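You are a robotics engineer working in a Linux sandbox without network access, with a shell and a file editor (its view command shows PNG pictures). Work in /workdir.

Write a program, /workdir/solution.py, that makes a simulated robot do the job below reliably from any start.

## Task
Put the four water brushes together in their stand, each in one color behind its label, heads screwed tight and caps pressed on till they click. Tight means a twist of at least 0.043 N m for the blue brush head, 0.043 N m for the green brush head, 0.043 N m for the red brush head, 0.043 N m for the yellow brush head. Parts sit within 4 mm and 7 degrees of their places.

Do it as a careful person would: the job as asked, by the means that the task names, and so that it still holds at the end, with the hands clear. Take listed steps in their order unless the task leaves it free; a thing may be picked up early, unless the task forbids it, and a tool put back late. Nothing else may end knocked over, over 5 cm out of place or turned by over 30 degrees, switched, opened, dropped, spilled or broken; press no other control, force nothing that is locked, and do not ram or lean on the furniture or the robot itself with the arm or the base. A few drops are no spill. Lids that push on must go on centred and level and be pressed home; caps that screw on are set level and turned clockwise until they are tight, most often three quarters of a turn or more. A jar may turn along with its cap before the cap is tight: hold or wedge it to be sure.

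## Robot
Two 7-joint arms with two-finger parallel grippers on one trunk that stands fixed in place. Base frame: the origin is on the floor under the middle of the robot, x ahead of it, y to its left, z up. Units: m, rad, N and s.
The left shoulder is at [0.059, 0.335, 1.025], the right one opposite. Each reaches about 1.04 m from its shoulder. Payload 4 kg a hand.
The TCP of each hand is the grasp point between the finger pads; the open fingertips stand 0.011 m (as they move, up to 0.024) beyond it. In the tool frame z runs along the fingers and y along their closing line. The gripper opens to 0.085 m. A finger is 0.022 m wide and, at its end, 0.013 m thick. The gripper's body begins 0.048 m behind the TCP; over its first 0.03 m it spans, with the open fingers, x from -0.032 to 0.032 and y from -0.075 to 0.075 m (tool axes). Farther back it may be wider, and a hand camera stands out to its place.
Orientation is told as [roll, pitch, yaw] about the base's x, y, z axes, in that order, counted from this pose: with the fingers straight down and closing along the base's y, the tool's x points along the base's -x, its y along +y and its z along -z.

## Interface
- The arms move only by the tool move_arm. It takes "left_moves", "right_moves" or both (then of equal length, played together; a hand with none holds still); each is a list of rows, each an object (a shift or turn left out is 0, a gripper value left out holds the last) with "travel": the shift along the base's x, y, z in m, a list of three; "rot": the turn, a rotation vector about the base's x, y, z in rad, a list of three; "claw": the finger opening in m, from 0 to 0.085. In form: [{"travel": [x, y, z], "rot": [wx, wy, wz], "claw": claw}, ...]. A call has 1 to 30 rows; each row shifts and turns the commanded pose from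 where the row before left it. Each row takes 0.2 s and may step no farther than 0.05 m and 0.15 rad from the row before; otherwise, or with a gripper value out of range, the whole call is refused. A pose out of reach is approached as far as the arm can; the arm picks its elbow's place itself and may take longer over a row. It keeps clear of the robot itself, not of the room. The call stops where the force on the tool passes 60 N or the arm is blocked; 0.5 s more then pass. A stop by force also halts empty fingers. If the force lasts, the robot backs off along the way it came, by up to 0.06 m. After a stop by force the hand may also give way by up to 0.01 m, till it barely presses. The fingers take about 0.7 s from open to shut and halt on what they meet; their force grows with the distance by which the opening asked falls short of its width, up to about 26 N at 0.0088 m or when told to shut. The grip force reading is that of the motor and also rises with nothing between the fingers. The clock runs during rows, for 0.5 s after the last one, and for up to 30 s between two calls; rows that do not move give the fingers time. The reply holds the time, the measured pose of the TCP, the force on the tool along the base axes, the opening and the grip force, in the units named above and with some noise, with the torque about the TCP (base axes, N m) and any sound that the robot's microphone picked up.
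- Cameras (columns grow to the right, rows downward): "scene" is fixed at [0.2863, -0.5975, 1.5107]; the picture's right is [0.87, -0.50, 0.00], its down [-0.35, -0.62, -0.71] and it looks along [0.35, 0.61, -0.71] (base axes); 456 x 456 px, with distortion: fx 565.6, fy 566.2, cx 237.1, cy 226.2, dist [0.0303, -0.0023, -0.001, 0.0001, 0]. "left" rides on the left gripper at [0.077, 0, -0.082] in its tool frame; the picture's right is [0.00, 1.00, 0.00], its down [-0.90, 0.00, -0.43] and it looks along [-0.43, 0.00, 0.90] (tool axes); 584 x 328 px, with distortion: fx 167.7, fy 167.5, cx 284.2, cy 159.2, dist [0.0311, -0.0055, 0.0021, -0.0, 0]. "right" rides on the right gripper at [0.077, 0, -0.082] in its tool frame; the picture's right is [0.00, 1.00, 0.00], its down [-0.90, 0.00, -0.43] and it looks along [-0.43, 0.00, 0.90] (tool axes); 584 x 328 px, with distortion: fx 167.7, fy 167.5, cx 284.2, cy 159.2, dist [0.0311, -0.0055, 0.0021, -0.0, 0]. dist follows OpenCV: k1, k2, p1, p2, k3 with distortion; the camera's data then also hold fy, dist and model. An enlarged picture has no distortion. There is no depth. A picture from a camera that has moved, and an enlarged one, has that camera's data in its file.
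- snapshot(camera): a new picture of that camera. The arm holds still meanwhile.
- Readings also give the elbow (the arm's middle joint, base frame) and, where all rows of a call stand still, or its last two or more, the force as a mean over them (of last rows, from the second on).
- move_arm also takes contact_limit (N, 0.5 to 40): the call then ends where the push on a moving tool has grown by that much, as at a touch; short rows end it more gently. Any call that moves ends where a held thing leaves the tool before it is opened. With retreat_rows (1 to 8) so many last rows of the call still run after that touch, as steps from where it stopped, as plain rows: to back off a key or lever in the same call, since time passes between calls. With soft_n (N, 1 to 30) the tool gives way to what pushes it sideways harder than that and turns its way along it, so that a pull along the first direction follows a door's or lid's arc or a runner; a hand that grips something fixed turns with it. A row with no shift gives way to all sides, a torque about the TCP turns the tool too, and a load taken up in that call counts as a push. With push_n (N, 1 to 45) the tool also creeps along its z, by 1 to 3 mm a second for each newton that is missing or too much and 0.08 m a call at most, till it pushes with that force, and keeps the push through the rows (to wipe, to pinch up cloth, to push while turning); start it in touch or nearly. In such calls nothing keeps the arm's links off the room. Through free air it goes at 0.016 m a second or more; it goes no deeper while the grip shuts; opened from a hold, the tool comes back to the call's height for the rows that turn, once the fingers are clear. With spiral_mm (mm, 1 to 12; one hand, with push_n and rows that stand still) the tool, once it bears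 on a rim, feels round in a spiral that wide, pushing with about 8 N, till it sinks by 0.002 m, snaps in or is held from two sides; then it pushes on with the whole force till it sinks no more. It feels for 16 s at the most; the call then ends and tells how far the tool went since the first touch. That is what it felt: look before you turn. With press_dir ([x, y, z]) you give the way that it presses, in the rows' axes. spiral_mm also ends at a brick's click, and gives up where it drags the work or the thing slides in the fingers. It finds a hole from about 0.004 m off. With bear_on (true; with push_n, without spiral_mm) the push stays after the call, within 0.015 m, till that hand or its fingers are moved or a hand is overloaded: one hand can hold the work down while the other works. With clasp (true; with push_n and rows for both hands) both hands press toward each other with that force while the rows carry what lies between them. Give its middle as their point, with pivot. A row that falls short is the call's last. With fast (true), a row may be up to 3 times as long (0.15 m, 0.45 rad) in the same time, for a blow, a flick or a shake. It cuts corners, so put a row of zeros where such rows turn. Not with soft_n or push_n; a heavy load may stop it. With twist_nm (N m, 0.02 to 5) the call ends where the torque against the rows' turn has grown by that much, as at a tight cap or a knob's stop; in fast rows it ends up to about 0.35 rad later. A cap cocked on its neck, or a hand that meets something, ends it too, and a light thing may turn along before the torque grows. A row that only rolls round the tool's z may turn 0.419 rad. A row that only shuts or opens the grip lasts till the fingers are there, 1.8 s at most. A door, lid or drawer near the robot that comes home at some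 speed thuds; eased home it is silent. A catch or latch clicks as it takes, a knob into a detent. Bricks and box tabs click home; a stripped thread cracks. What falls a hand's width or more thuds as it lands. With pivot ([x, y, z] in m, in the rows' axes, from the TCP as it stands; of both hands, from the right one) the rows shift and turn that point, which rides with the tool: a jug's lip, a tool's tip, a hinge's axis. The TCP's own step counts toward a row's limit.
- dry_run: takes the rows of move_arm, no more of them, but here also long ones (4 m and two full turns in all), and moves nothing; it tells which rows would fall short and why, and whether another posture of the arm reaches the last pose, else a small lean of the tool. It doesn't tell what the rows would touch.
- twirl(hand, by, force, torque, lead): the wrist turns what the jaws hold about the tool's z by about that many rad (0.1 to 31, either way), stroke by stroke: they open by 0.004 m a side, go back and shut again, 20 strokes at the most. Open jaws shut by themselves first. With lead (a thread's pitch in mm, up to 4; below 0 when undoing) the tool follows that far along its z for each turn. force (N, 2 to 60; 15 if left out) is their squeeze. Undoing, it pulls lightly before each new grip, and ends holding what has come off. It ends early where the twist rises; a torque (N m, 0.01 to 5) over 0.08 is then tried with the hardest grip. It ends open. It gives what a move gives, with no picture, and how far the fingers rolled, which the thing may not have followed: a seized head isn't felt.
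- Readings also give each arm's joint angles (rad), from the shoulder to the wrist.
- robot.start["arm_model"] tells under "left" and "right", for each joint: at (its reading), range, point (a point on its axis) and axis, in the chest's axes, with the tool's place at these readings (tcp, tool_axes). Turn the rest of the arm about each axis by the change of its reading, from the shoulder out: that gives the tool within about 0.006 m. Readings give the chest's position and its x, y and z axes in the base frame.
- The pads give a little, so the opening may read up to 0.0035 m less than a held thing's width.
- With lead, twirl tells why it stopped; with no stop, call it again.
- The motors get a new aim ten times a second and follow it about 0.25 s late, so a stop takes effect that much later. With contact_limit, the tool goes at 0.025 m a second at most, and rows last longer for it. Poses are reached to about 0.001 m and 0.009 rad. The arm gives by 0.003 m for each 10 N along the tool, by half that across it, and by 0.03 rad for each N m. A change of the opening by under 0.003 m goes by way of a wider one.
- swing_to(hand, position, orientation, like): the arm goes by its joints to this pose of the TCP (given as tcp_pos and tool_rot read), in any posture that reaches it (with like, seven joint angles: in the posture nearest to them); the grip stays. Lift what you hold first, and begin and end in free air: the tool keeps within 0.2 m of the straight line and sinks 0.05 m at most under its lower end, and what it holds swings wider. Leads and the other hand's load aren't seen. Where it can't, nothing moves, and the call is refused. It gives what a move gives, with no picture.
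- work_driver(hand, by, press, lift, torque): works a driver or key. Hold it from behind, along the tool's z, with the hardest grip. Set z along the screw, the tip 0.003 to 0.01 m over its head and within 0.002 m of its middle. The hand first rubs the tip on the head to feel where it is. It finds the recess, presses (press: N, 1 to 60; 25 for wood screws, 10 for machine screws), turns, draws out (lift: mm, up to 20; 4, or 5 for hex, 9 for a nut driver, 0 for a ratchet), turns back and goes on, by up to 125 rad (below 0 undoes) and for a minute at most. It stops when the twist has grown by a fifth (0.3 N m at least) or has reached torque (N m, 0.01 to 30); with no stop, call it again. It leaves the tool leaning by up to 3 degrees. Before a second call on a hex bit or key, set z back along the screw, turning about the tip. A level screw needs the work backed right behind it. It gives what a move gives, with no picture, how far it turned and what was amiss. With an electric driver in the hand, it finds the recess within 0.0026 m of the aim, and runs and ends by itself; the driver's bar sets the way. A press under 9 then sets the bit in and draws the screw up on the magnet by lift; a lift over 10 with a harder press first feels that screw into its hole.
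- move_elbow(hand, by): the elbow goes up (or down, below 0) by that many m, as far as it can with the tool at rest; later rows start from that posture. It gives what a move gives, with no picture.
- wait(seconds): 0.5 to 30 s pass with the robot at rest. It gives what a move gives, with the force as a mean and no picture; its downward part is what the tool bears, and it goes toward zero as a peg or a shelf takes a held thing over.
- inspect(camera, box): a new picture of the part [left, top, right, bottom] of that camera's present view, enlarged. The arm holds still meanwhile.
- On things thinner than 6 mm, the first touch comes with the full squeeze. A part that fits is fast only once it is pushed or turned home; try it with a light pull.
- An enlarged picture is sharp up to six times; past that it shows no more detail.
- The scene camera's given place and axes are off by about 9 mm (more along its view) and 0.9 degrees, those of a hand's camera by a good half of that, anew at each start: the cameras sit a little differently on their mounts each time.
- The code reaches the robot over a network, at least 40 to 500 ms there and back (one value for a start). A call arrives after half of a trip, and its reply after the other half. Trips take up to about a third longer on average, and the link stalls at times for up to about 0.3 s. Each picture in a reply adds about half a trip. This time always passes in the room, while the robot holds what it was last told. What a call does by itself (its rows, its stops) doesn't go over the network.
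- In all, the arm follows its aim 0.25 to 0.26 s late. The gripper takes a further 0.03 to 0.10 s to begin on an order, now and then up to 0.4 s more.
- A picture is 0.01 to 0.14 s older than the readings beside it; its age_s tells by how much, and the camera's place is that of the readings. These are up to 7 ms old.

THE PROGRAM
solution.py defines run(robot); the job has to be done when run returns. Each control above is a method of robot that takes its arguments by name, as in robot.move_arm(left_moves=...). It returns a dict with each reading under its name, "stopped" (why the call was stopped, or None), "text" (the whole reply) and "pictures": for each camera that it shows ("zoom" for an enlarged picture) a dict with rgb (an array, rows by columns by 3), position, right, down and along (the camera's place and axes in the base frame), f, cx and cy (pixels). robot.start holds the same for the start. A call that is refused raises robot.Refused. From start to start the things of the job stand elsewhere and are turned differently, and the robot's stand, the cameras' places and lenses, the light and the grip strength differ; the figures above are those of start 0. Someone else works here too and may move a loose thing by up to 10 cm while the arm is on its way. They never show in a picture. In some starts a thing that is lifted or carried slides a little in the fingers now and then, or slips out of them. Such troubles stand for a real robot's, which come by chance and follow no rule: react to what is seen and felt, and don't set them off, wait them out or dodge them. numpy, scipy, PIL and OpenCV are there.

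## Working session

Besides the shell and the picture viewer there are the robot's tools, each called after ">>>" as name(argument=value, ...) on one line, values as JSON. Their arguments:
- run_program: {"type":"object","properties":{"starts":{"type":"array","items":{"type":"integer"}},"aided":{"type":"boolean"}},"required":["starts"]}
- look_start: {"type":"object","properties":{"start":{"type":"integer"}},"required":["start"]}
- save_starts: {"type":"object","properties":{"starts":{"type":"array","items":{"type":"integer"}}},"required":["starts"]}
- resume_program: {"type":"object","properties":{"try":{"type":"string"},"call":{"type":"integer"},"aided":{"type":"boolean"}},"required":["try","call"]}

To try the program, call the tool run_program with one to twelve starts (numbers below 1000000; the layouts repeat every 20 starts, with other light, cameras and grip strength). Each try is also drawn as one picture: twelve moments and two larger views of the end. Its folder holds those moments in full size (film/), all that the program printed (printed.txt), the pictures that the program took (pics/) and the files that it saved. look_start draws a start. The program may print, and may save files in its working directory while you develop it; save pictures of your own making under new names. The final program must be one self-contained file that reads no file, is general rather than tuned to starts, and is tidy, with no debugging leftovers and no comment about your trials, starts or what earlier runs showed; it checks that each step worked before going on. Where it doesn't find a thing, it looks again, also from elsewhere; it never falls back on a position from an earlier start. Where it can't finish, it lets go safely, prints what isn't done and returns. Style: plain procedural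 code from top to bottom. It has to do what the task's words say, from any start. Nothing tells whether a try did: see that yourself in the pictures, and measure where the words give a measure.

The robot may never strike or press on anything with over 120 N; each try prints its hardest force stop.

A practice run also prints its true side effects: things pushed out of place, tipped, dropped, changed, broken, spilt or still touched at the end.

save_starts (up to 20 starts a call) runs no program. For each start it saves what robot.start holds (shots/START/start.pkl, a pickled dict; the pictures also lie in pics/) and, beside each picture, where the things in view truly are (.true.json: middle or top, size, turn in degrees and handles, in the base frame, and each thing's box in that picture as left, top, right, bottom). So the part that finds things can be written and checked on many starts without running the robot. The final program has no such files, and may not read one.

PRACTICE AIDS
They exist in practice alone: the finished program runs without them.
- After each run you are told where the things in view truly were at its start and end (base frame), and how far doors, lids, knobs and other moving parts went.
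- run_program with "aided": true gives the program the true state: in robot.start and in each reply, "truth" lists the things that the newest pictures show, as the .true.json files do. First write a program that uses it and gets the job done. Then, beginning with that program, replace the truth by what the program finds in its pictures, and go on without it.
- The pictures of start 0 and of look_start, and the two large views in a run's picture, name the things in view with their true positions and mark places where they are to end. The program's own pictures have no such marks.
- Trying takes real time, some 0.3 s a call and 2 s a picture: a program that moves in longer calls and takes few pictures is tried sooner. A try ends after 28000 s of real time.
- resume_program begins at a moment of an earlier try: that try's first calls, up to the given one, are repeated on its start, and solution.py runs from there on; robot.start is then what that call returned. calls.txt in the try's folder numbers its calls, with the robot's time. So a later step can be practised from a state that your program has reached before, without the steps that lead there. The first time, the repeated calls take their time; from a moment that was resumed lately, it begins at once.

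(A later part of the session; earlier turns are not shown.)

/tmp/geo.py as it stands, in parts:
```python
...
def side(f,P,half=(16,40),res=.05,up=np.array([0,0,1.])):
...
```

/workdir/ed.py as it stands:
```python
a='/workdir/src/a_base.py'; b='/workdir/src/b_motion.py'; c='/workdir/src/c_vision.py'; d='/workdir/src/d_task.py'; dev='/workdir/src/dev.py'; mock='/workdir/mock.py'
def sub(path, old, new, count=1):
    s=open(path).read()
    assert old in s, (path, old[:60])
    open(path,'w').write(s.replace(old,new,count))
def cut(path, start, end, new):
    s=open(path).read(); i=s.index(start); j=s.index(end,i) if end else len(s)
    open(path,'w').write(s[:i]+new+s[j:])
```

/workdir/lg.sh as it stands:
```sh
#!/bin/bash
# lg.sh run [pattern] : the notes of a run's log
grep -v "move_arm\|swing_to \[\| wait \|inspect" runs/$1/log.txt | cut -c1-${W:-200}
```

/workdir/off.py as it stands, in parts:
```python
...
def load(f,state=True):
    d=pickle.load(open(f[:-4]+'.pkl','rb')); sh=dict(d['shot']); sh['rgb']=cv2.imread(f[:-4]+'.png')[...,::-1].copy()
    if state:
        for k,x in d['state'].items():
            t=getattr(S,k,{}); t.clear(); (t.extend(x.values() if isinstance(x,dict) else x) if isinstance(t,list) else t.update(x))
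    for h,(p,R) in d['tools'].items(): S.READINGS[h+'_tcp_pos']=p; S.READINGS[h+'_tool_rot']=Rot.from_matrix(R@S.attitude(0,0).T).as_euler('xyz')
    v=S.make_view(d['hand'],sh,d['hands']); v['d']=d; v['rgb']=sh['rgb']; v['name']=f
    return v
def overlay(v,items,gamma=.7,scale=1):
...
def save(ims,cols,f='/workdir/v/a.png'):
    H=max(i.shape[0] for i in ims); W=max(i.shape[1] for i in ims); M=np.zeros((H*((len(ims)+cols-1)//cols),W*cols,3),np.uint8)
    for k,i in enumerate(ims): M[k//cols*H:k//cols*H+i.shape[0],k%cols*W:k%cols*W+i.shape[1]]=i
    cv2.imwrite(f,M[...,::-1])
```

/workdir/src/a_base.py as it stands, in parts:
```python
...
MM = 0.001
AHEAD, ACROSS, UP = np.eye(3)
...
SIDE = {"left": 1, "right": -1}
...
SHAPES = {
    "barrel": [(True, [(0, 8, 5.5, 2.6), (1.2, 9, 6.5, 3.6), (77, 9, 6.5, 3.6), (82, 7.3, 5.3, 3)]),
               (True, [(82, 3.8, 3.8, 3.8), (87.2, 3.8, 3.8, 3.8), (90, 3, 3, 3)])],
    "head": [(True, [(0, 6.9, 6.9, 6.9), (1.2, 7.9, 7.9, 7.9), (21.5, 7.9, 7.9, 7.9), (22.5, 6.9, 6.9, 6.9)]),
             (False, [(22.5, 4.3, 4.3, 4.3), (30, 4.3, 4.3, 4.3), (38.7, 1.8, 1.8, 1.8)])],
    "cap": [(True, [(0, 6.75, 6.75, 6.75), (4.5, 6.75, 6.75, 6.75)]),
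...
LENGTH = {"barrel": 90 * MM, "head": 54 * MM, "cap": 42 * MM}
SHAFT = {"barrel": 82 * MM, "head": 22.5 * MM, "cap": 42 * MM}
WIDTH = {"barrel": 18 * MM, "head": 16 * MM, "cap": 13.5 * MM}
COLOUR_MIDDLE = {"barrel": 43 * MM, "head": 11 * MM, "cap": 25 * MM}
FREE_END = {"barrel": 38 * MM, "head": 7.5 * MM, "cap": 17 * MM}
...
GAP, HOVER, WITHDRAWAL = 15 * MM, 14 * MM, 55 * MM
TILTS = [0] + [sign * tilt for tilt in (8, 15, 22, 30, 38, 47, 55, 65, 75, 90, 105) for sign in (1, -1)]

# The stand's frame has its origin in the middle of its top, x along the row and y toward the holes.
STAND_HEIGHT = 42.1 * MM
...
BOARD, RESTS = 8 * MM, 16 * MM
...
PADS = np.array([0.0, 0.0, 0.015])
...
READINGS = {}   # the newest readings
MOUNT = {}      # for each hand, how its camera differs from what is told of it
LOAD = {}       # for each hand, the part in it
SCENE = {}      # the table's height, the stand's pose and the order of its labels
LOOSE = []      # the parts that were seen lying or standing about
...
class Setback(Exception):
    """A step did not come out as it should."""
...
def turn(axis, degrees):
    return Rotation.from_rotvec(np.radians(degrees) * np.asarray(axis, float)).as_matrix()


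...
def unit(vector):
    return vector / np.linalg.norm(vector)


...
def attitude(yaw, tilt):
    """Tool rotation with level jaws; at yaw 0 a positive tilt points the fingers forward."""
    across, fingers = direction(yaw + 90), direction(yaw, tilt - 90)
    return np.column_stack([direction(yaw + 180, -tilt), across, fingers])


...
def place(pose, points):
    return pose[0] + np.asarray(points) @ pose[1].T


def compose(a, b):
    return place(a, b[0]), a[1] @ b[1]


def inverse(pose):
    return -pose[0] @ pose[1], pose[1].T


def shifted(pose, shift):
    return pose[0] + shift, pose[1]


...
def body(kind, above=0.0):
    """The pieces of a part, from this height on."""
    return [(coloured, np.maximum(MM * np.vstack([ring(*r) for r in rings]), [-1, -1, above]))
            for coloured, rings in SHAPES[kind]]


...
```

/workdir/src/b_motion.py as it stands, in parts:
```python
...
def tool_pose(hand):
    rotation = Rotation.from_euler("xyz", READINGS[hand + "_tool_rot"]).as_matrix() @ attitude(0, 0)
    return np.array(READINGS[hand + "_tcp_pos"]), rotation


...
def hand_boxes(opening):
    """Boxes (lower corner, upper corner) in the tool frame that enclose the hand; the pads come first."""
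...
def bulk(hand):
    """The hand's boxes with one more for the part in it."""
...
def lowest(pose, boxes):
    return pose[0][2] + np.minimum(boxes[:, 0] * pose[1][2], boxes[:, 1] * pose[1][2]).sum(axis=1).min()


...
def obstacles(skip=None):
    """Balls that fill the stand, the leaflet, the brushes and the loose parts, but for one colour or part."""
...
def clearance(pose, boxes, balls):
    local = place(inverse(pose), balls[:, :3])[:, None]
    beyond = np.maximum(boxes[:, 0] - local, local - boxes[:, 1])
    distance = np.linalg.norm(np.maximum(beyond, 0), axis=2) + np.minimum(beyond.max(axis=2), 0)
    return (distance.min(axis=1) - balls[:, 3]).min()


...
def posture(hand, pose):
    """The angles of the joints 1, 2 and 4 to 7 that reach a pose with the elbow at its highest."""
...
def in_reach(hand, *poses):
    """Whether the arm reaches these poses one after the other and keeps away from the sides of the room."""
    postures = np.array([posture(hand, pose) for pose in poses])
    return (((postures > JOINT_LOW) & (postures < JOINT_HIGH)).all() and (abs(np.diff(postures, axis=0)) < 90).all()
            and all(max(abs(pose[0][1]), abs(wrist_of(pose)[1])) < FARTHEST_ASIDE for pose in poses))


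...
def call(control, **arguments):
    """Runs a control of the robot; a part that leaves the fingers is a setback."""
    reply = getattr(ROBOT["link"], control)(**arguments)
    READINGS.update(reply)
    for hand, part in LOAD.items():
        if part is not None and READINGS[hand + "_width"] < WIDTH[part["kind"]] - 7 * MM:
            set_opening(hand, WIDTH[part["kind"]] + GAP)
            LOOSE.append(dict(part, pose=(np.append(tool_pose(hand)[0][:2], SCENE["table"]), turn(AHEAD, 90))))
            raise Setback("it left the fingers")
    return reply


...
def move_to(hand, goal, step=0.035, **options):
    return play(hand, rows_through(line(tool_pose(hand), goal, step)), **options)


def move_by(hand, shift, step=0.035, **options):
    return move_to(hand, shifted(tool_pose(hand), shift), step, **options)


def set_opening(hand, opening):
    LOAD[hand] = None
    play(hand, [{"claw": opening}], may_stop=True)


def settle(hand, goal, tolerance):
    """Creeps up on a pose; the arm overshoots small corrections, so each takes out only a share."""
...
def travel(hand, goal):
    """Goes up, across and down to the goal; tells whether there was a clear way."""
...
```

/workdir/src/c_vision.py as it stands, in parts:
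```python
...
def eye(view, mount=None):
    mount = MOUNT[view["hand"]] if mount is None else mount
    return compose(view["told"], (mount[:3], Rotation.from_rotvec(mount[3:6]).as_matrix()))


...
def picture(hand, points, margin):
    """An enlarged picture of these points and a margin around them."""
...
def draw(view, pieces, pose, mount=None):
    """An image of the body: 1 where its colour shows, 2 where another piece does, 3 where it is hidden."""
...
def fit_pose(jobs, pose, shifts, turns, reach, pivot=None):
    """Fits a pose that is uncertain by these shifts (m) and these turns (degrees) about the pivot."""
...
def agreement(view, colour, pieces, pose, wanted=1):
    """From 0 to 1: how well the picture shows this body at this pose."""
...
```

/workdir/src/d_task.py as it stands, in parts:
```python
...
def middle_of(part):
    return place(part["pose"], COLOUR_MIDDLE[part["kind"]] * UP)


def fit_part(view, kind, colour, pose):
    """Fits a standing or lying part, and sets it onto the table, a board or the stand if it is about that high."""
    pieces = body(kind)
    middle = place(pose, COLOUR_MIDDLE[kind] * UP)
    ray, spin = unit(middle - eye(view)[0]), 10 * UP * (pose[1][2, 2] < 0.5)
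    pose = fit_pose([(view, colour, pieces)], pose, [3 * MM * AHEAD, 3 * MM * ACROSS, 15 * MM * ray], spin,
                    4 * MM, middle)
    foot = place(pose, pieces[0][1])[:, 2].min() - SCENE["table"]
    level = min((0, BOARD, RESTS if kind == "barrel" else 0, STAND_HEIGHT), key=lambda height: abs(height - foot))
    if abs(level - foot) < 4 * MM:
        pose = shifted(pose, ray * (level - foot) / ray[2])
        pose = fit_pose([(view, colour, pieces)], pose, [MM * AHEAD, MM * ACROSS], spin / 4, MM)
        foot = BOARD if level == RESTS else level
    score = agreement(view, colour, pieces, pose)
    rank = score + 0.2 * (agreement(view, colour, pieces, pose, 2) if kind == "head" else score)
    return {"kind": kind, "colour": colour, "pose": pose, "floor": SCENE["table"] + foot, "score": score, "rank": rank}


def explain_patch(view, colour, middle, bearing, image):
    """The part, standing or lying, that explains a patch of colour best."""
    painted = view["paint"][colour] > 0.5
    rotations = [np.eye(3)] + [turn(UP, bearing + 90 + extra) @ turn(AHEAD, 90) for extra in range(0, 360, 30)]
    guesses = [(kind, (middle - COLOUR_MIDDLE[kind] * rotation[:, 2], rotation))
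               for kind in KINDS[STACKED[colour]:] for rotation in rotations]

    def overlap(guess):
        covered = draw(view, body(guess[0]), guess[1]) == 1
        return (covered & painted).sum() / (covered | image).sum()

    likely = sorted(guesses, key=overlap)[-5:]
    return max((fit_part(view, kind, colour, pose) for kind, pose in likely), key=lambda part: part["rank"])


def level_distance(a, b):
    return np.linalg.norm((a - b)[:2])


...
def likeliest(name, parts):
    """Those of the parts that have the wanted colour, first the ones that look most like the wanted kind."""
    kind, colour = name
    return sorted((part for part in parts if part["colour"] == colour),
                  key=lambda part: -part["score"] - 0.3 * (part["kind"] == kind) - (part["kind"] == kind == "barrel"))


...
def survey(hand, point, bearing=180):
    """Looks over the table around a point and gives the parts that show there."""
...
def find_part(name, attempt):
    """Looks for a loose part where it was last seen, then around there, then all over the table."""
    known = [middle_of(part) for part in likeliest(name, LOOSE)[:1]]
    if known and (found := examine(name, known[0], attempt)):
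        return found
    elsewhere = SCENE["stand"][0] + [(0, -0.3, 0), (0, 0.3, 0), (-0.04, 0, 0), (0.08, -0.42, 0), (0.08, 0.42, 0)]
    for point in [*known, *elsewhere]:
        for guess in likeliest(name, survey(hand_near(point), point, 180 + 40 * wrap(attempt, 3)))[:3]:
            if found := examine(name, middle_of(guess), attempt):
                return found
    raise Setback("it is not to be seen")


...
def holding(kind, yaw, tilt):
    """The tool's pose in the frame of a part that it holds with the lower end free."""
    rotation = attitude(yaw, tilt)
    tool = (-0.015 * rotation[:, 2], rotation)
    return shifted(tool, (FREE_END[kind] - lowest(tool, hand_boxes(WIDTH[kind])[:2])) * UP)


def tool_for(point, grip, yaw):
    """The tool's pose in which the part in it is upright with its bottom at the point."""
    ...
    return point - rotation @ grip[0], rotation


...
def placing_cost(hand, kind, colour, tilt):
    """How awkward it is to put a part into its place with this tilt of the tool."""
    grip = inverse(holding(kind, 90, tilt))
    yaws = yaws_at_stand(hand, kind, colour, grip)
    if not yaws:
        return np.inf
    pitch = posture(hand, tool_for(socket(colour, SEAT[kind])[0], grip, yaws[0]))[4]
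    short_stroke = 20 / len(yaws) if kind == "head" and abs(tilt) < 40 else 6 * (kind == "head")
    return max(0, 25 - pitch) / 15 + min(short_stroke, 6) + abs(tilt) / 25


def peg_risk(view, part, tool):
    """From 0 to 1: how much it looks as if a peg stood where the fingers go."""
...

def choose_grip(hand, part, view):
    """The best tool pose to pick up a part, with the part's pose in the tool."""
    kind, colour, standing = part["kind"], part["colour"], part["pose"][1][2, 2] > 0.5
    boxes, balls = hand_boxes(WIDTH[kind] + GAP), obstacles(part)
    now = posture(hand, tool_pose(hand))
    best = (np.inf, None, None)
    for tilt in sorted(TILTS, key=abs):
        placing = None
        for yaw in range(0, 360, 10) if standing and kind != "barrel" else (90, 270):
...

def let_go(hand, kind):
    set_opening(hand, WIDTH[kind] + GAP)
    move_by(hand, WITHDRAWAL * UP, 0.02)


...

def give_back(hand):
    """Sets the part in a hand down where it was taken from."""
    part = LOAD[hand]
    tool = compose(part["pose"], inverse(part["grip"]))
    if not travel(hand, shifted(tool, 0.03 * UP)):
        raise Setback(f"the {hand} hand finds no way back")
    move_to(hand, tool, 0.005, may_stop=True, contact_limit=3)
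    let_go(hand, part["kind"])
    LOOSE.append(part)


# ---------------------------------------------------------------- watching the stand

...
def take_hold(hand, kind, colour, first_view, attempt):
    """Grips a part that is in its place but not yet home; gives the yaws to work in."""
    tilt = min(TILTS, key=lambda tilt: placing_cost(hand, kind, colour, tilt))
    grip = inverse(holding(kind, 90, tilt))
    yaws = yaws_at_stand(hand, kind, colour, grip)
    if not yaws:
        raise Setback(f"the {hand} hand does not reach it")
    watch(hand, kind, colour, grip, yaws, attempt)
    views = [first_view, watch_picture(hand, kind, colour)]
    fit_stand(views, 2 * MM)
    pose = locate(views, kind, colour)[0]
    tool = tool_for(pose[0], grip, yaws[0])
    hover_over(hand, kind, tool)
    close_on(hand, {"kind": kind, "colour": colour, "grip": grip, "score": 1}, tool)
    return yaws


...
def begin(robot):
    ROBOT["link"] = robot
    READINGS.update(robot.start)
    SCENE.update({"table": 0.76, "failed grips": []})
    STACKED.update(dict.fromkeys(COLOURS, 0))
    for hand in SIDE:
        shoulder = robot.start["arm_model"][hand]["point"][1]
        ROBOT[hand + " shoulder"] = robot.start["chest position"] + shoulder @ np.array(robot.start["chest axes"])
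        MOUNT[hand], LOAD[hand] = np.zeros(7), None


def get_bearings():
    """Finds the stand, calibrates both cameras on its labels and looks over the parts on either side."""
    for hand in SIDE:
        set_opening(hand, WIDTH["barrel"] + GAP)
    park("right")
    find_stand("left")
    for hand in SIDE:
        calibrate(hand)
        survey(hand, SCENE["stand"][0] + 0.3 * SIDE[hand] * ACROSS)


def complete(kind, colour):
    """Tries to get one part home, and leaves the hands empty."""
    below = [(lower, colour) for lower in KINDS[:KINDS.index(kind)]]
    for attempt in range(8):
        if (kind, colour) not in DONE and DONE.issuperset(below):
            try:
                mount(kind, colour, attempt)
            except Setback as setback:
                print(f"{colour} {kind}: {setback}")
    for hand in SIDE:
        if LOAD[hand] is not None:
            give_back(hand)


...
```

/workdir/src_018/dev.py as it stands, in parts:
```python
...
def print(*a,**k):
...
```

```bash
cd /workdir; python - <<'E'
from ed import *
sub(d,"tool = (-0.015 * rotation[:, 2], rotation)","tool = (-rotation @ PADS, rotation)")
cut(d,"def fit_part(","def explain_patch(",'''def fit_part(views, kind, colour, pose):
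    """Fits a standing or lying part, and sets it onto the table, a board or the stand if it is about that high."""
    pieces, view = body(kind), views[0]
    jobs = [(each, colour, pieces) for each in views]
    middle = place(pose, COLOUR_MIDDLE[kind] * UP)
    ray, spin = unit(middle - eye(view)[0]), 10 * UP * (pose[1][2, 2] < 0.5)
    pose = fit_pose(jobs, pose, [3 * MM * AHEAD, 3 * MM * ACROSS, 15 * MM * ray], spin, 4 * MM, middle)
    foot = place(pose, pieces[0][1])[:, 2].min() - SCENE["table"]
    level = min((0, BOARD, RESTS if kind == "barrel" else 0, STAND_HEIGHT), key=lambda height: abs(height - foot))
    if abs(level - foot) < 4 * MM:
        pose = shifted(pose, ray * (level - foot) / ray[2])
        pose = fit_pose(jobs, pose, [MM * AHEAD, MM * ACROSS], spin / 4, MM)
        foot = BOARD if level == RESTS else level
    score = agreement(view, colour, pieces, pose)
    rank = score + 0.2 * (agreement(view, colour, pieces, pose, 2) if kind == "head" else score)
    return {"kind": kind, "colour": colour, "pose": pose, "floor": SCENE["table"] + foot, "score": score, "rank": rank}


''')
sub(d,"fit_part(view, kind, colour, pose) for kind","fit_part([view], kind, colour, pose) for kind")
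cut(d,"    elsewhere = SCENE","        for guess in likeliest(name, survey",'''    offsets = [(-0.04, 0, 0)] + [(x, side * y, 0) for x, y in ((0, 0.3), (0.2, 0.34), (0, 0.52)) for side in (-1, 1)]
    elsewhere = sorted(SCENE["stand"][0] + offsets, key=lambda point: sum(level_distance(point, k) for k in known))
    for point in known + elsewhere:
''')
cut(d,"def choose_grip(","# ---------------------------------------------------------------- watching",'''def square_grips(hand, part):
    """Tool poses with the jaws square to a part as (cost, tool); makeshift ones only serve to lay it elsewhere."""
    kind, standing = part["kind"], part["pose"][1][2, 2] > 0.5
    boxes = hand_boxes(WIDTH[kind])
    for tilt in TILTS + [120, -120, 135, -135]:
        yaws = [yaw for yaw in (range(0, 360, 10) if standing and kind != "barrel" else (90, 270))
                if (part["pose"][1] @ attitude(yaw, tilt))[2, 2] < -0.65]
        placing = placing_cost(hand, kind, part["colour"], tilt) if yaws and tilt in TILTS else np.inf
        for yaw in yaws:
            rotation = attitude(yaw, tilt)
            choices = [(min(placing, MAKESHIFT - 1), holding(kind, yaw, tilt))] if placing < np.inf else []
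            for share in () if standing else np.linspace(-0.1, 1.1, 9):
                cost = MAKESHIFT + 2 * abs(share - 0.5) + abs(abs(tilt) - 90) / 45
                choices.append((cost, (share * SHAFT[kind] * UP - rotation @ PADS, rotation)))
            for cost, tool in choices:
                tool = compose(part["pose"], tool)
                tool = shifted(tool, max(0, part["floor"] + 1.5 * MM - lowest(tool, boxes[:2])) * UP)
                if lowest(tool, boxes[4:]) > part["floor"] + 0.014:
                    yield cost, tool


def choose_grip(hand, part, view=None, tried=()):
    """The part with the best way to pick it up, or None. Jaws that come askew turn a lying part square."""
    kind, standing = part["kind"], part["pose"][1][2, 2] > 0.5
    balls, now = obstacles(part), posture(hand, tool_pose(hand))
    least, best = np.inf, None
    for awkwardness, square in sorted(square_grips(hand, part), key=lambda grip: grip[0]):
        pads = place(square, PADS)
        for skew in (0,) if standing else (0, 20, -20, 40, -40):
            tool = (pads + turn(UP, skew) @ (square[0] - pads), turn(UP, skew) @ square[1])
            cost = max(awkwardness, MAKESHIFT * (abs(skew) > 20)) + abs(skew) / 8
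            if cost > least or not in_reach(hand, tool, shifted(tool, WITHDRAWAL * UP)):
                continue
            opening = WIDTH[kind] + GAP + (abs(skew) / 40) ** 2 * 18 * MM
            room, joints = clearance(tool, hand_boxes(opening), balls), posture(hand, tool)
            likeness = sum(max(0, 1 - np.linalg.norm(pads - place(old, PADS)) / 0.02)
                           * (tool[1][:, 1] @ old[1][:, 1]) ** 2 for old in tried)
            cost += (max(0, 0.008 - room) / 0.002 + 12 * likeness + 6 * (peg_risk(view, part, tool) if view else 0)
                     + max(0, 25 - joints[4]) / 15 + abs(joints - now).max() / 300)
            if room > -0.004 and cost < least:
                least, best = cost, dict(part, tool=tool, opening=opening, grip=compose(inverse(square), part["pose"]),
                                         makeshift=awkwardness >= MAKESHIFT or abs(skew) > 20)
    return best


def hover_over(hand, tool, opening):
    set_opening(hand, opening)
    if not travel(hand, shifted(tool, WITHDRAWAL * UP)):
        raise Setback(f"the {hand} hand finds no way to it")


def close_on(hand, part):
    """Comes down around a part and shuts the fingers; if they are stopped just short, the grip is a makeshift."""
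    kind, tool = part["kind"], part["tool"]
    if move_to(hand, shifted(tool, MM * UP), 0.01, may_stop=True, contact_limit=4)["stopped"]:
        short = tool_pose(hand)[0][2] - tool[0][2] + 0.5 * MM
        part.update(grip=shifted(part["grip"], -short * tool[1][2]), makeshift=part["makeshift"] or short > 3 * MM)
        tool = shifted(tool, short * UP)
    if lowest(tool, hand_boxes(WIDTH[kind])[:2]) < middle_of(part)[2] + 2.5 * MM:
        settle(hand, tool, 0.7 * MM)
        set_opening(hand, 0.0)
        if THICKNESS[kind] - 4 * MM < READINGS[hand + "_width"] < WIDTH[kind] + 2 * MM:
            LOAD[hand] = part
            return
    let_go(hand, part["opening"])
    raise Setback("the fingers did not get hold of it")


def let_go(hand, opening):
    set_opening(hand, opening)
    move_by(hand, WITHDRAWAL * UP, 0.02)


def still_there(view, part):
    expected = (draw(view, body(part["kind"]), part["pose"]) == 1) & ~view["glare"]
    return view["paint"][part["colour"]][expected].sum() >= 0.35 * expected.sum()


def approach(hand, part, view):
    """Hovers over the best grip on a part; the look from there may correct the part's pose and so the grip."""
    tried = SCENE["tried grips"]
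    for _ in range(2):
        chosen = choose_grip(hand, part, view, tried)
        if chosen is None:
            raise Setback(f"the {hand} hand finds no grip on it")
        SCENE["tried grips"] = tried + [chosen["tool"]]
        hover_over(hand, chosen["tool"], chosen["opening"])
        from_above = picture(hand, [middle_of(part)], LENGTH[part["kind"]] / 2 + 0.01)
        if not still_there(from_above, part):
            raise Setback("it has been moved")
        part.update(fit_part([view, from_above], part["kind"], part["colour"], part["pose"]))
        if np.linalg.norm(middle_of(part) - middle_of(chosen)) < 2 * MM:
            break
    return chosen


def fetch(name, attempt):
    """Finds a loose part and lifts it; tells with which hand."""
    hand, view, part = find_part(name, attempt)
    held = approach(hand, part, view)
    close_on(hand, held)
    if READINGS[hand + "_width"] < WIDTH[held["kind"]] - 3 * MM:
        # A barrel that lay on its narrow side is laid down aslant, so that it tips onto its broad side.
        held.update(grip=compose(held["grip"], (0 * UP, turn(UP, 30))), makeshift=True)
    LOOSE[:] = [other for other in LOOSE if other is not part]
    SCENE["tried grips"] = []
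    move_by(hand, 0.03 * UP, 0.01)
    return hand


def free_spots(hand):
    """The part in a hand as it could rest on that hand's board, clear of all else and easy to grip, with the tool."""
    part, boxes, balls = LOAD[hand], bulk(hand), obstacles()
    offsets = sorted(itertools.product(np.linspace(-0.06, 0.06, 5), repeat=2), key=lambda offset: np.hypot(*offset))
    floor = SCENE["table"] + BOARD
    for offset in offsets:
        for yaw in sorted(range(-180, 180, 30), key=abs):
            rotation = turn(UP, yaw) @ part["pose"][1]
            pose = (SCENE[hand + " board"] + (*offset, 0) - rotation[:, 2] * LENGTH[part["kind"]] / 2, rotation)
            pose = shifted(pose, (floor - place(pose, body(part["kind"])[0][1])[:, 2].min()) * UP)
            tool, laid = compose(pose, inverse(part["grip"])), dict(part, pose=pose, floor=floor)
            if in_reach(hand, tool, shifted(tool, WITHDRAWAL * UP)) and clearance(tool, boxes, balls) > 0.012:
                if (regrip := choose_grip(hand, laid)) and not regrip["makeshift"]:
                    yield laid, shifted(tool, max(0, floor - lowest(tool, boxes[:-1])) * UP)
                    break


def put_down(hand):
    """Sets the part in a hand down on a free spot, feeling that nothing is under it."""
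    for laid, tool in itertools.islice(free_spots(hand), 10):
        if travel(hand, shifted(tool, 0.025 * UP)):
            move_to(hand, shifted(tool, -2 * MM * UP), 0.005, may_stop=True, contact_limit=3)
            if tool_pose(hand)[0][2] < tool[0][2] + 4 * MM:
                LOOSE.append(laid)
                let_go(hand, WIDTH[laid["kind"]] + GAP)
                return
    raise Setback(f"the {hand} hand finds no place to put it down")


''')
sub(a,"""COLOUR_MIDDLE =""","""THICKNESS = {"barrel": 13 * MM, "head": 16 * MM, "cap": 13.5 * MM}
COLOUR_MIDDLE =""")
sub(a,"""# The stand's frame""","""# The cost from which on a grip does not serve to mount a part.
MAKESHIFT = 12

# The stand's frame""")
sub(b,"""READINGS[hand + "_width"] < WIDTH[part["kind"]] - 7 * MM:""","""READINGS[hand + "_width"] < 6 * MM:""")
sub(d,"""        if not yaws:
            give_back(hand)
            raise Setback("it lies badly in the fingers")
""","""        if part["makeshift"] or not yaws:
            put_down(hand)
            raise Setback("it was laid down for a better grip")
""")
sub(d,"""    tool = tool_for(pose[0], grip, yaws[0])
    hover_over(hand, kind, tool)
    close_on(hand, {"kind": kind, "colour": colour, "grip": grip, "score": 1}, tool)
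""","""    part = {"kind": kind, "colour": colour, "pose": pose, "score": 1, "grip": grip, "makeshift": False,
            "tool": tool_for(pose[0], grip, yaws[0]), "opening": WIDTH[kind] + GAP}
    hover_over(hand, part["tool"], part["opening"])
    close_on(hand, part)
""")
sub(d,"        let_go(hand, kind)\n    check_home","        let_go(hand, WIDTH[kind] + GAP)\n    check_home")
sub(d,"give_back(hand)","put_down(hand)",9)
sub(d,'"failed grips": []','"tried grips": []')
sub(d,"""        survey(hand, SCENE["stand"][0] + 0.3 * SIDE[hand] * ACROSS)
""","""        point = SCENE["stand"][0] + 0.3 * SIDE[hand] * ACROSS
        SCENE[hand + " board"] = np.mean([point] + [middle_of(part) for part in survey(hand, point)], axis=0)
""")
sub(d,"for attempt in range(8):","for attempt in range(10):")
E
./build.sh d_task.py; grep -n "give_back\|failed grips" src/*.py; cat > refit_test.py <<'E'
from off import *
import re
out=[]
for r in sorted(glob.glob('runs/018_*')):
    for f in sorted(glob.glob(r+'/v*_fetch_*.png')):
        n=int(re.search(r'/v(\d+)_',f).group(1)); e=glob.glob(r+'/v%03d_examine*.png'%(n-1))
        if not e: continue
        S.SCENE.clear(); v0=load(e[0]); v1=load(f); 
        for h in S.SIDE: S.READINGS[h+'_width']=.03
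        pads=S.place(v1['d']['tools'][v1['hand']],S.PADS)
        p=min(S.LOOSE,key=lambda p:S.level_distance(S.middle_of(p),pads)); t=v1['d']['truth'][f"{p['colour']} brush {p['kind']}"]
        q=S.fit_part([v0,v1],p['kind'],p['colour'],p['pose'])
        mid=lambda p:S.place(p['pose'],S.LENGTH[p['kind']]/2*S.UP)
        ch=1000*np.linalg.norm(S.middle_of(q)-S.middle_of(p)); e0=1000*(mid(p)-t['centre']); e1=1000*(mid(q)-t['centre'])
        out.append((ch,np.linalg.norm(e0[:2]),np.linalg.norm(e1[:2])))
        if ch>1 or not S.still_there(v1,p): print(f[5:],p['kind'],p['colour'],'change %.1f'%ch,e0.round(1),e1.round(1),'%.2f %.2f'%(p['score'],q['score']),S.still_there(v1,p))
print(len(out),np.percentile(out,[50,90,100],axis=0))
E
time python refit_test.py
```

```text
018_start11/v033_fetch_left.png barrel red change 10.6 [ 6.9 -2.8 -7.3] [ 0.5 -0.1  0.7] 0.90 0.62 True
018_start13/v029_fetch_left.png barrel red change 9.8 [ 5.   2.6 -7.4] [-0.4  0.9  0.6] 0.81 0.49 True
018_start13/v036_fetch_left.png barrel yellow change 1.4 [-0.9 -1.2  0.6] [-0.6  0.2  0.6] 0.87 0.70 True
018_start13/v056_fetch_left.png head blue change 1.3 [-2.4 -1.4  0. ] [-1.8 -0.1  0. ] 0.87 0.51 True
018_start14/v023_fetch_left.png barrel green change 1.6 [-1.6  0.4  0.5] [-0.2 -0.2  0.5] 0.71 0.23 True
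018_start14/v029_fetch_left.png barrel red change 9.9 [ 5.5 -2.  -7.5] [-0.2 -0.6  0.5] 0.87 0.34 True
018_start14/v036_fetch_left.png barrel yellow change 1.0 [-1.5  0.1  0.5] [-0.5 -0.1  0.5] 0.69 0.40 True
018_start16/v029_fetch_left.png barrel red change 11.0 [ 6.8  5.5 -7.6] [-0.4  7.8  0.4] 0.71 0.52 True
018_start6/v067_fetch_right.png head yellow change 1.0 [-0.8  0.1  1.3] [ 0.2 -0.1  1.3] 0.77 0.53 True
018_start8/v029_fetch_left.png barrel red change 11.3 [ 7.5 -2.5 -7.6] [-0.1  0.   0.4] 0.89 0.63 True
018_start8/v041_fetch_left.png barrel yellow change 1.0 [0.1 0.5 0.4] [1.1 0.2 0.4] 0.77 0.40 True
018_start8/v047_fetch_right.png head blue change 1.0 [-0.6 -0.1  2.9] [0.4 0.1 2.9] 0.87 0.56 True
018_start9/v029_fetch_left.png barrel red change 1.1 [-0.5 -0.3  0.5] [0.1 0.6 0.5] 0.89 0.66 True
118 [[ 0.301  0.533  0.444]
 [ 1.013  1.17   0.81 ]
 [11.289  8.786  7.766]]
real	1m2.073s
user	1m1.429s
sys	0m0.697s
```

```bash
cd /workdir; cat > e.py <<'E'
from off import *
ims=[]
for r,n in (('018_start16',29),('018_start14',29),('018_start14',23)):
    v0=load(glob.glob(f'runs/{r}/v%03d_*.png'%(n-1))[0]); v1=load(glob.glob(f'runs/{r}/v%03d_*.png'%n)[0])
    pads=S.place(v1['d']['tools'][v1['hand']],S.PADS)
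    p=min(S.LOOSE,key=lambda p:S.level_distance(S.middle_of(p),pads))
    q=S.fit_part([v0,v1],p['kind'],p['colour'],p['pose'])
    print(p['pose'][1][:,2],v1['d']['truth'][f"{p['colour']} brush {p['kind']}"])
    for v in (v0,v1): ims.append(overlay(v,[(S.body('barrel'),p['pose'],(255,255,255)),(S.body('barrel'),q['pose'],(0,255,255))],scale=1.5))
save(ims,2)
E
python e.py; W=220 ./lg.sh 018_start16 | sed -n '/MOUNT barrel red/,/OK barrel red/p' | head -30
```

```text
[-0.001  1.     0.   ] {'name': 'red brush barrel', 'centre': [0.653, 0.321, 0.782], 'size': [0.018, 0.013, 0.09], 'yaw': 0.0, 'tilt': 90, 'foot_top_z': [0.776, 0.789]}
[-0.017 -1.     0.   ] {'name': 'red brush barrel', 'centre': [0.664, 0.382, 0.782], 'size': [0.018, 0.013, 0.09], 'yaw': -1.0, 'tilt': 90, 'foot_top_z': [0.776, 0.789]}
[-0.011 -1.     0.   ] {'name': 'green brush barrel', 'centre': [0.501, 0.273, 0.782], 'size': [0.018, 0.013, 0.09], 'yaw': -1.0, 'tilt': 90, 'foot_top_z': [0.776, 0.789]}
[ 249.2] === MOUNT barrel red 0
[ 262.0]    VIEW v026_check_stack_left skew [0.5, -0.7, -0.6]
[ 262.0]    # fit_stand (0.2s) (True, [0.93], [612.2, -57.5, 802.0], -87.22, [0.612, -0.057, 0.781], -87.0)
[ 262.0]    # locate (0.2s) ('cap', 'red', 1, 'rel', [0.0, 0.0, 0.0], 'lean', [0.0, 0.0], 'score 0.00')
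[ 262.0]    # locate (0.2s) ('head', 'red', 1, 'rel', [0.0, 0.0, 0.0], 'lean', [0.0, 0.0], 'score 0.00')
[ 262.0]    # locate (0.2s) ('barrel', 'red', 1, 'rel', [0.0, 0.0, 0.0], 'lean', [0.0, 0.0], 'score 0.00')
[ 273.0]    VIEW v027_examine_left skew [0.8, -0.7, -0.3]
[ 273.0]    # spot_parts (0.6s) r 0.080
        barrel red mid [653.0, 320.2, 782.4] axis [0.0, -1.0, 0.0] floor 8.0 score 0.75 true ([0.653, 0.321, 0.782], [0.776, 0.789], 90, 0.0)
[ 275.5]    VIEW v028_examine_left skew [0.7, -0.6, -0.3]
[ 275.5]    # spot_parts (0.7s) r 0.020
        barrel red mid [659.8, 326.5, 774.4] axis [-0.0, 1.0, 0.0] floor 8.0 score 0.71 true ([0.653, 0.321, 0.782], [0.776, 0.789], 90, 0.0)
[ 275.5]    # choose_grip (0.0s) ('left', [659.8, 343.5, 793.9], -270, 'tilt', -43, 'peg', 0.0, 'room', 55.1)
[ 287.4]    VIEW v029_fetch_left skew [1.0, -0.5, -0.4]
[ 287.4]    # still_there (0.0s) (True, 'share 0.59', 'agree 0.01', 'fit 0.69', [-7.2, 2.5, 8.0], 'angle 85')
[ 311.6]    VIEW v030_aim_right skew [0.5, 0.3, 0.0]
[ 311.6]    # fit_stand (0.3s) (True, [0.93, 0.82], [612.2, -57.5, 802.0], -87.38, [0.612, -0.057, 0.781], -87.0)
[ 311.6]    # measure_grip barrel red shift [8.6, -0.1, -1.8] turn -0.3 score 0.65 bottom [613.1, -88.3, 811.9] true ([0.613, -0.088, 0.855], [0.81, 0.9], 180, -87.0)
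[ 319.4]    VIEW v031_aim_right skew [0.5, 0.3, 0.0]
[ 319.4]    # fit_stand (0.3s) (True, [0.93, 0.83], [612.2, -57.4, 802.0], -87.38, [0.612, -0.057, 0.781], -87.0)
[ 319.4]    # measure_grip barrel red shift [0.5, 0.2, 0.1] turn 0.3 score 0.61 bottom [620.0, -86.4, 815.9] true ([0.62, -0.086, 0.859], [0.814, 0.904], 180, -88.0)
[ 326.7]    # aim (2.0s) ('mouth', [620.6, -87.1, 802.0], 'bottom-mouth', [0.1, 0.5, 2.5], 'yaws', 363, 363)
[ 329.0]    # enter (0.0s) [0.3, -0.1, -24.0]
[ 331.3]    # press (0.0s) [0.4, -0.2, 1.5]
[ 335.7]    VIEW v032_check_home_right skew [0.5, 0.3, 0.0]
[ 335.7]    # fit_stand (0.2s) (True, [0.84], [612.3, -57.3, 802.0], -87.5, [0.612, -0.057, 0.781], -87.0)
[ 335.7]    # locate (0.2s) ('barrel', 'red', 1, 'rel', [-2.2, 0.3, 3.2], 'lean', [-0.3, 1.8], 'score 0.81')
[ 335.7] === OK barrel red ([0.621, -0.088, 0.817], [0.772, 0.862], 180, -87.0)
```

View /workdir/v/a.png

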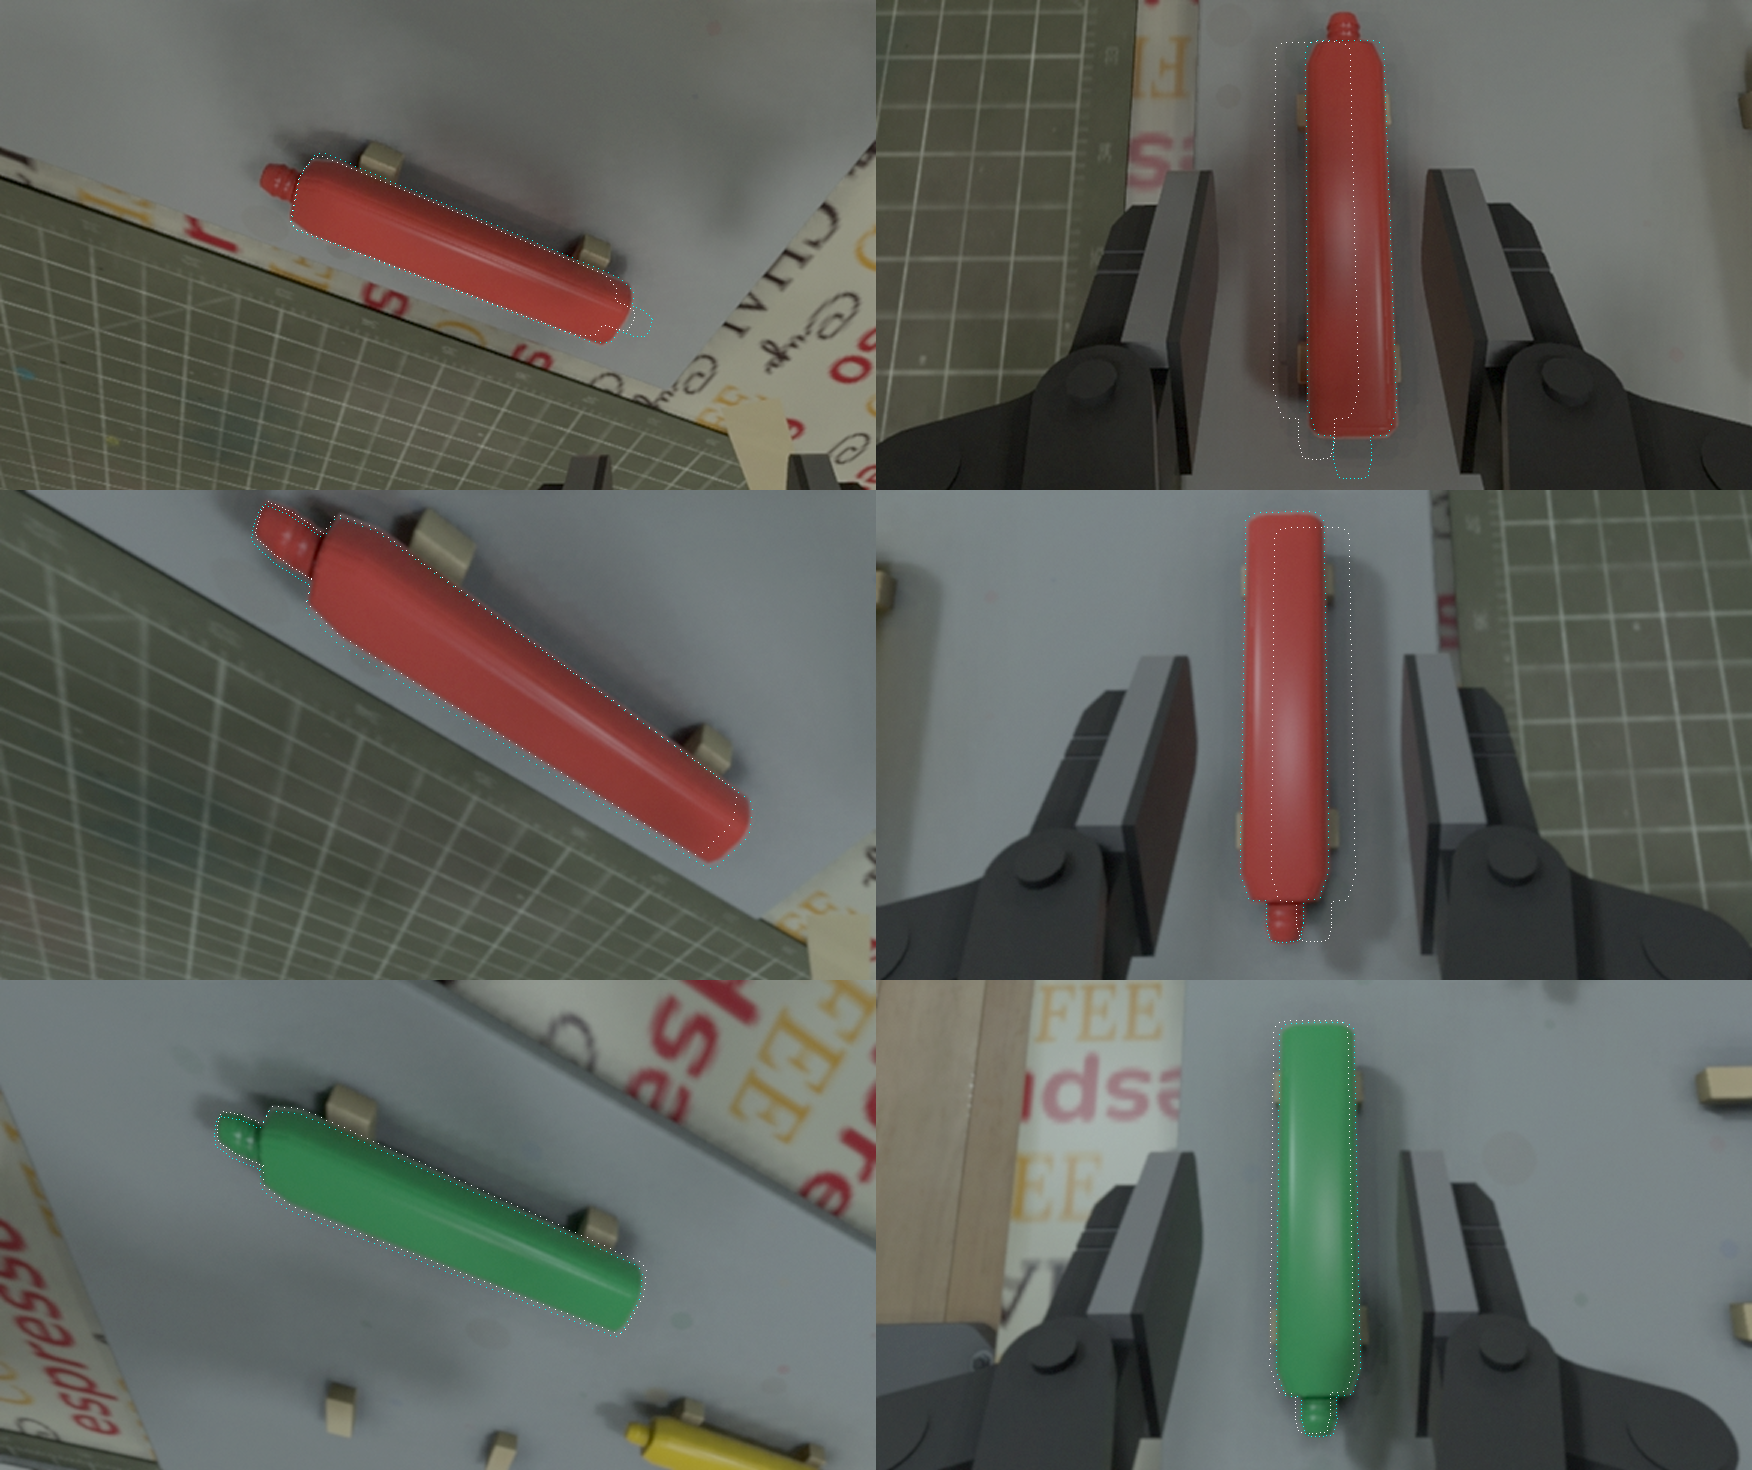

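```bash
cd /workdir; grep -l "180, " runs/018_*/log.txt | head; cat > e.py <<'E'
from off import *
import re
data=[]
for r in sorted(glob.glob('runs/018_*')):
    if '13' in r or '16' in r: continue
    for f in sorted(glob.glob(r+'/v*_fetch_left.png'))[:4]:
        n=int(re.search(r'/v(\d+)_',f).group(1)); e=glob.glob(r+'/v%03d_examine*.png'%(n-1))
        if not e: continue
        S.SCENE.clear(); v0=load(e[0]); v1=load(f)
        pads=S.place(v1['d']['tools'][v1['hand']],S.PADS)
        p=min(S.LOOSE,key=lambda p:S.level_distance(S.middle_of(p),pads))
        if p['kind']!='barrel': continue
        q=S.fit_part([v0,v1],p['kind'],p['colour'],p['pose'])
        for v in (v0,v1):
            v['paint']={p['colour']:v['paint'][p['colour']]}; v.pop('d'); v.pop('rgb')
        data.append((v0,v1,q,copy.deepcopy(S.MOUNT)))
print(len(data))
def ev(hw,hd,cr):
    S.SHAPES['barrel'][0]=(True,[(0,hw-1,hd-1,cr-1),(1.2,hw,hd,cr),(77,hw,hd,cr),(82,7.3,5.3,min(5.3,cr-.6))]); P=S.body('barrel'); out=[]
    for v0,v1,q,M in data[::2]:
        S.MOUNT.update(M); c=q['colour']
        pose=S.fit_pose([(v0,c,P),(v1,c,P)],q['pose'],np.eye(3)*.001,2*S.UP,.001)
        out.append([S.agreement(v,c,P,pose) for v in (v0,v1)]+[1000*(pose[0][2]-q['pose'][0][2])])
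    return np.mean(out,0)
for hw,hd,cr in [(9,6.5,3.6),(9,6.5,4.5),(9,6.5,5.2),(9,6.5,5.8),(9,6.5,6.4),(8.8,6.5,5.2),(9,6.2,4.5)]: print(hw,hd,cr,ev(hw,hd,cr))
E
time python e.py
```

```text
runs/018_start13/log.txt
runs/018_start16/log.txt
runs/018_start9/log.txt
40
9 6.5 3.6 [0.748 0.857 0.065]
9 6.5 4.5 [0.923 0.874 0.377]
9 6.5 5.2 [0.889 0.871 0.628]
9 6.5 5.8 [0.698 0.886 0.605]
9 6.5 6.4 [0.543 0.901 0.315]
8.8 6.5 5.2 [0.791 0.889 0.742]
9 6.2 4.5 [0.909 0.876 0.577]
real	0m42.510s
user	0m41.284s
sys	0m1.462s
```

```bash
cd /workdir; grep "180, " runs/018_start13/log.txt runs/018_start9/log.txt | grep -v "inspect\|swing_to\|yaw 180" | cut -c1-170 | head -8; python - <<'E'
from ed import *
sub(a,"[(0, 8, 5.5, 2.6), (1.2, 9, 6.5, 3.6), (77, 9, 6.5, 3.6), (82, 7.3, 5.3, 3)]","[(0, 8, 5.5, 3.7), (1.2, 9, 6.5, 4.7), (77, 9, 6.5, 4.7), (82, 7.3, 5.3, 4)]")
E
./build.sh d_task.py; cat > e.py <<'E'
from off import *
import re
for r in sorted(glob.glob('runs/018_*')+glob.glob('runs/017_*')):
    for f in sorted(glob.glob(r+'/v*_fetch_*.png')):
        n=int(re.search(r'/v(\d+)_',f).group(1)); e=glob.glob(r+'/v%03d_examine*.png'%(n-1))
        if not e: continue
        S.SCENE.clear(); v0=load(e[0]); v1=load(f)
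        pads=S.place(v1['d']['tools'][v1['hand']],S.PADS)
        p=min(S.LOOSE,key=lambda p:S.level_distance(S.middle_of(p),pads)); k=p['kind']; c=p['colour']; P=S.body(k)
        if p['pose'][1][2,2]>.5: continue
        s=''
        for pose in (p['pose'],S.compose(p['pose'],(S.SHAFT[k]*S.UP,S.turn(S.ACROSS,180)))):
            q=S.fit_part([v0,v1],k,c,pose)
            s+=' | '+' '.join('%.2f/%.2f'%(S.agreement(v,c,P,q['pose']),S.agreement(v,c,P[1:],q['pose']) if k=='barrel' else S.agreement(v,c,P,q['pose'],2)) for v in (v0,v1))
        t=v1['d']['truth'][f"{c} brush {k}"]
        print(r[-9:],k,c,s)
E
time python e.py
```

```text
runs/018_start13/log.txt:[ 332.8]    # aim (2.0s) ('mouth', [574.3, -28.6, 802.2], 'bottom-mouth', [-0.3, -0.9, 2.2], 'yaws', 180, 180)
runs/018_start13/log.txt:[ 404.0]    # aim (1.3s) ('mouth', [575.0, -87.9, 802.2], 'bottom-mouth', [-0.3, -0.7, 3.0], 'yaws', 180, 180)
8_start10 barrel blue  | 0.57/0.31 0.82/0.69 | 0.34/0.01 0.73/0.00
8_start10 barrel green  | 0.90/0.65 0.89/0.37 | 0.66/0.00 0.71/0.07
8_start10 barrel red  | 0.66/0.39 0.83/0.66 | 0.42/0.00 0.67/0.01
8_start10 barrel yellow  | 0.85/0.58 0.84/0.33 | 0.64/0.00 0.70/0.08
8_start11 barrel blue  | 0.80/0.51 0.79/0.63 | 0.44/0.00 0.70/0.00
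8_start11 barrel blue  | 0.88/0.43 0.95/0.65 | 0.69/0.07 0.72/0.00
8_start11 barrel green  | 0.73/0.57 0.91/0.61 | 0.55/0.00 0.71/0.00
8_start11 barrel red  | 0.92/0.60 0.90/0.35 | 0.72/0.00 0.71/0.08
8_start11 barrel yellow  | 0.89/0.55 0.89/0.43 | 0.65/0.00 0.70/0.00
8_start11 cap green  | 0.76/0.66 0.81/0.97 | 0.43/0.01 0.47/0.00
8_start12 barrel blue  | 0.97/0.60 0.92/0.66 | 0.67/0.01 0.73/0.01
8_start12 barrel green  | 0.80/0.48 0.90/0.66 | 0.55/0.01 0.72/0.00
8_start12 barrel red  | 0.40/0.22 0.94/0.43 | 0.37/0.00 0.75/0.12
8_start12 barrel yellow  | 0.87/0.62 0.90/0.43 | 0.71/0.02 0.72/0.09
8_start13 barrel blue  | 0.69/0.30 0.42/0.00 | 0.33/0.00 0.54/0.00
8_start13 barrel green  | 0.86/0.47 0.92/0.00 | 0.70/0.01 0.76/0.00
8_start13 barrel red  | 0.85/0.45 0.85/0.37 | 0.69/0.00 0.71/0.07
8_start13 barrel yellow  | 0.75/0.50 0.77/0.28 | 0.52/0.00 0.68/0.08
8_start13 head blue  | 0.51/0.39 0.92/0.92 | 0.41/0.84 0.74/0.66
8_start14 barrel blue  | 0.77/0.38 0.73/0.64 | 0.51/0.00 0.61/0.00
8_start14 barrel green  | 0.21/0.13 0.92/0.65 | 0.18/0.00 0.71/0.00
8_start14 barrel red  | 0.80/0.67 0.45/0.12 | 0.42/0.00 0.71/0.00
8_start14 barrel yellow  | 0.43/0.64 0.52/0.17 | 0.12/0.00 0.66/0.07
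8_start15 barrel blue  | 0.55/0.31 0.95/0.68 | 0.42/0.00 0.76/0.00
8_start15 barrel green  | 0.93/0.68 0.91/0.45 | 0.70/0.00 0.69/0.11
8_start15 barrel red  | 0.95/0.65 0.92/0.36 | 0.70/0.01 0.74/0.12
8_start15 barrel yellow  | 0.85/0.68 0.90/0.42 | 0.68/0.02 0.70/0.11
8_start16 barrel blue  | 0.87/0.54 0.96/0.68 | 0.63/0.01 0.71/0.00
8_start16 barrel green  | 0.84/0.62 0.91/0.41 | 0.65/0.01 0.71/0.07
8_start16 barrel red  | 0.72/0.00 0.68/0.00 | 0.93/0.63 0.95/0.51
8_start16 barrel yellow  | 0.91/0.70 0.87/0.40 | 0.71/0.01 0.69/0.09
18_start2 barrel blue  | 0.79/0.54 0.82/0.67 | 0.49/0.00 0.73/0.00
18_start2 barrel green  | 0.94/0.64 0.90/0.60 | 0.70/0.00 0.72/0.00
18_start2 barrel red  | 0.95/0.58 0.78/0.50 | 0.64/0.00 0.67/0.00
18_start2 barrel yellow  | 0.88/0.56 0.85/0.38 | 0.68/0.01 0.71/0.06
18_start3 barrel blue  | 0.95/0.59 0.91/0.00 | 0.65/0.00 0.78/0.00
18_start3 barrel green  | 0.93/0.66 0.88/0.44 | 0.75/0.02 0.70/0.04
18_start3 barrel red  | 0.86/0.60 0.83/0.00 | 0.59/0.00 0.75/0.00
18_start3 barrel yellow  | 0.69/0.65 0.87/0.40 | 0.52/0.01 0.68/0.06
18_start6 barrel blue  | 0.75/0.54 0.71/0.45 | 0.47/0.01 0.66/0.00
18_start6 barrel green  | 0.88/0.63 0.81/0.37 | 0.69/0.00 0.62/0.05
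18_start6 barrel red  | 0.67/0.22 0.56/0.64 | 0.27/0.00 0.65/0.00
18_start6 barrel yellow  | 0.52/0.52 0.87/0.40 | 0.39/0.00 0.70/0.08
18_start6 cap red  | 0.83/0.95 0.86/0.94 | 0.41/0.03 0.58/0.03
18_start6 cap red  | 0.76/0.97 0.80/0.67 | 0.50/0.01 0.55/0.00
18_start6 cap red  | 0.78/0.69 0.81/0.96 | 0.36/0.03 0.56/0.02
18_start8 barrel blue  | 0.90/0.61 0.85/0.48 | 0.60/0.01 0.70/0.00
18_start8 barrel green  | 0.73/0.42 0.88/0.41 | 0.60/0.01 0.69/0.10
18_start8 barrel red  | 0.95/0.63 0.73/0.38 | 0.75/0.01 0.59/0.13
18_start8 barrel red  | 0.85/0.55 0.94/0.41 | 0.67/0.03 0.77/0.10
18_start8 barrel yellow  | 0.40/0.17 0.88/0.46 | 0.27/0.00 0.70/0.00
18_start9 barrel blue  | 0.72/0.43 0.92/0.69 | 0.48/0.01 0.73/0.00
18_start9 barrel green  | 0.87/0.70 0.84/0.39 | 0.69/0.01 0.63/0.08
18_start9 barrel red  | 0.95/0.00 0.89/0.32 | 0.73/0.00 0.77/0.08
18_start9 barrel yellow  | 0.56/0.35 0.89/0.40 | 0.45/0.02 0.71/0.07
real	0m53.339s
user	0m53.247s
sys	0m0.437s
```

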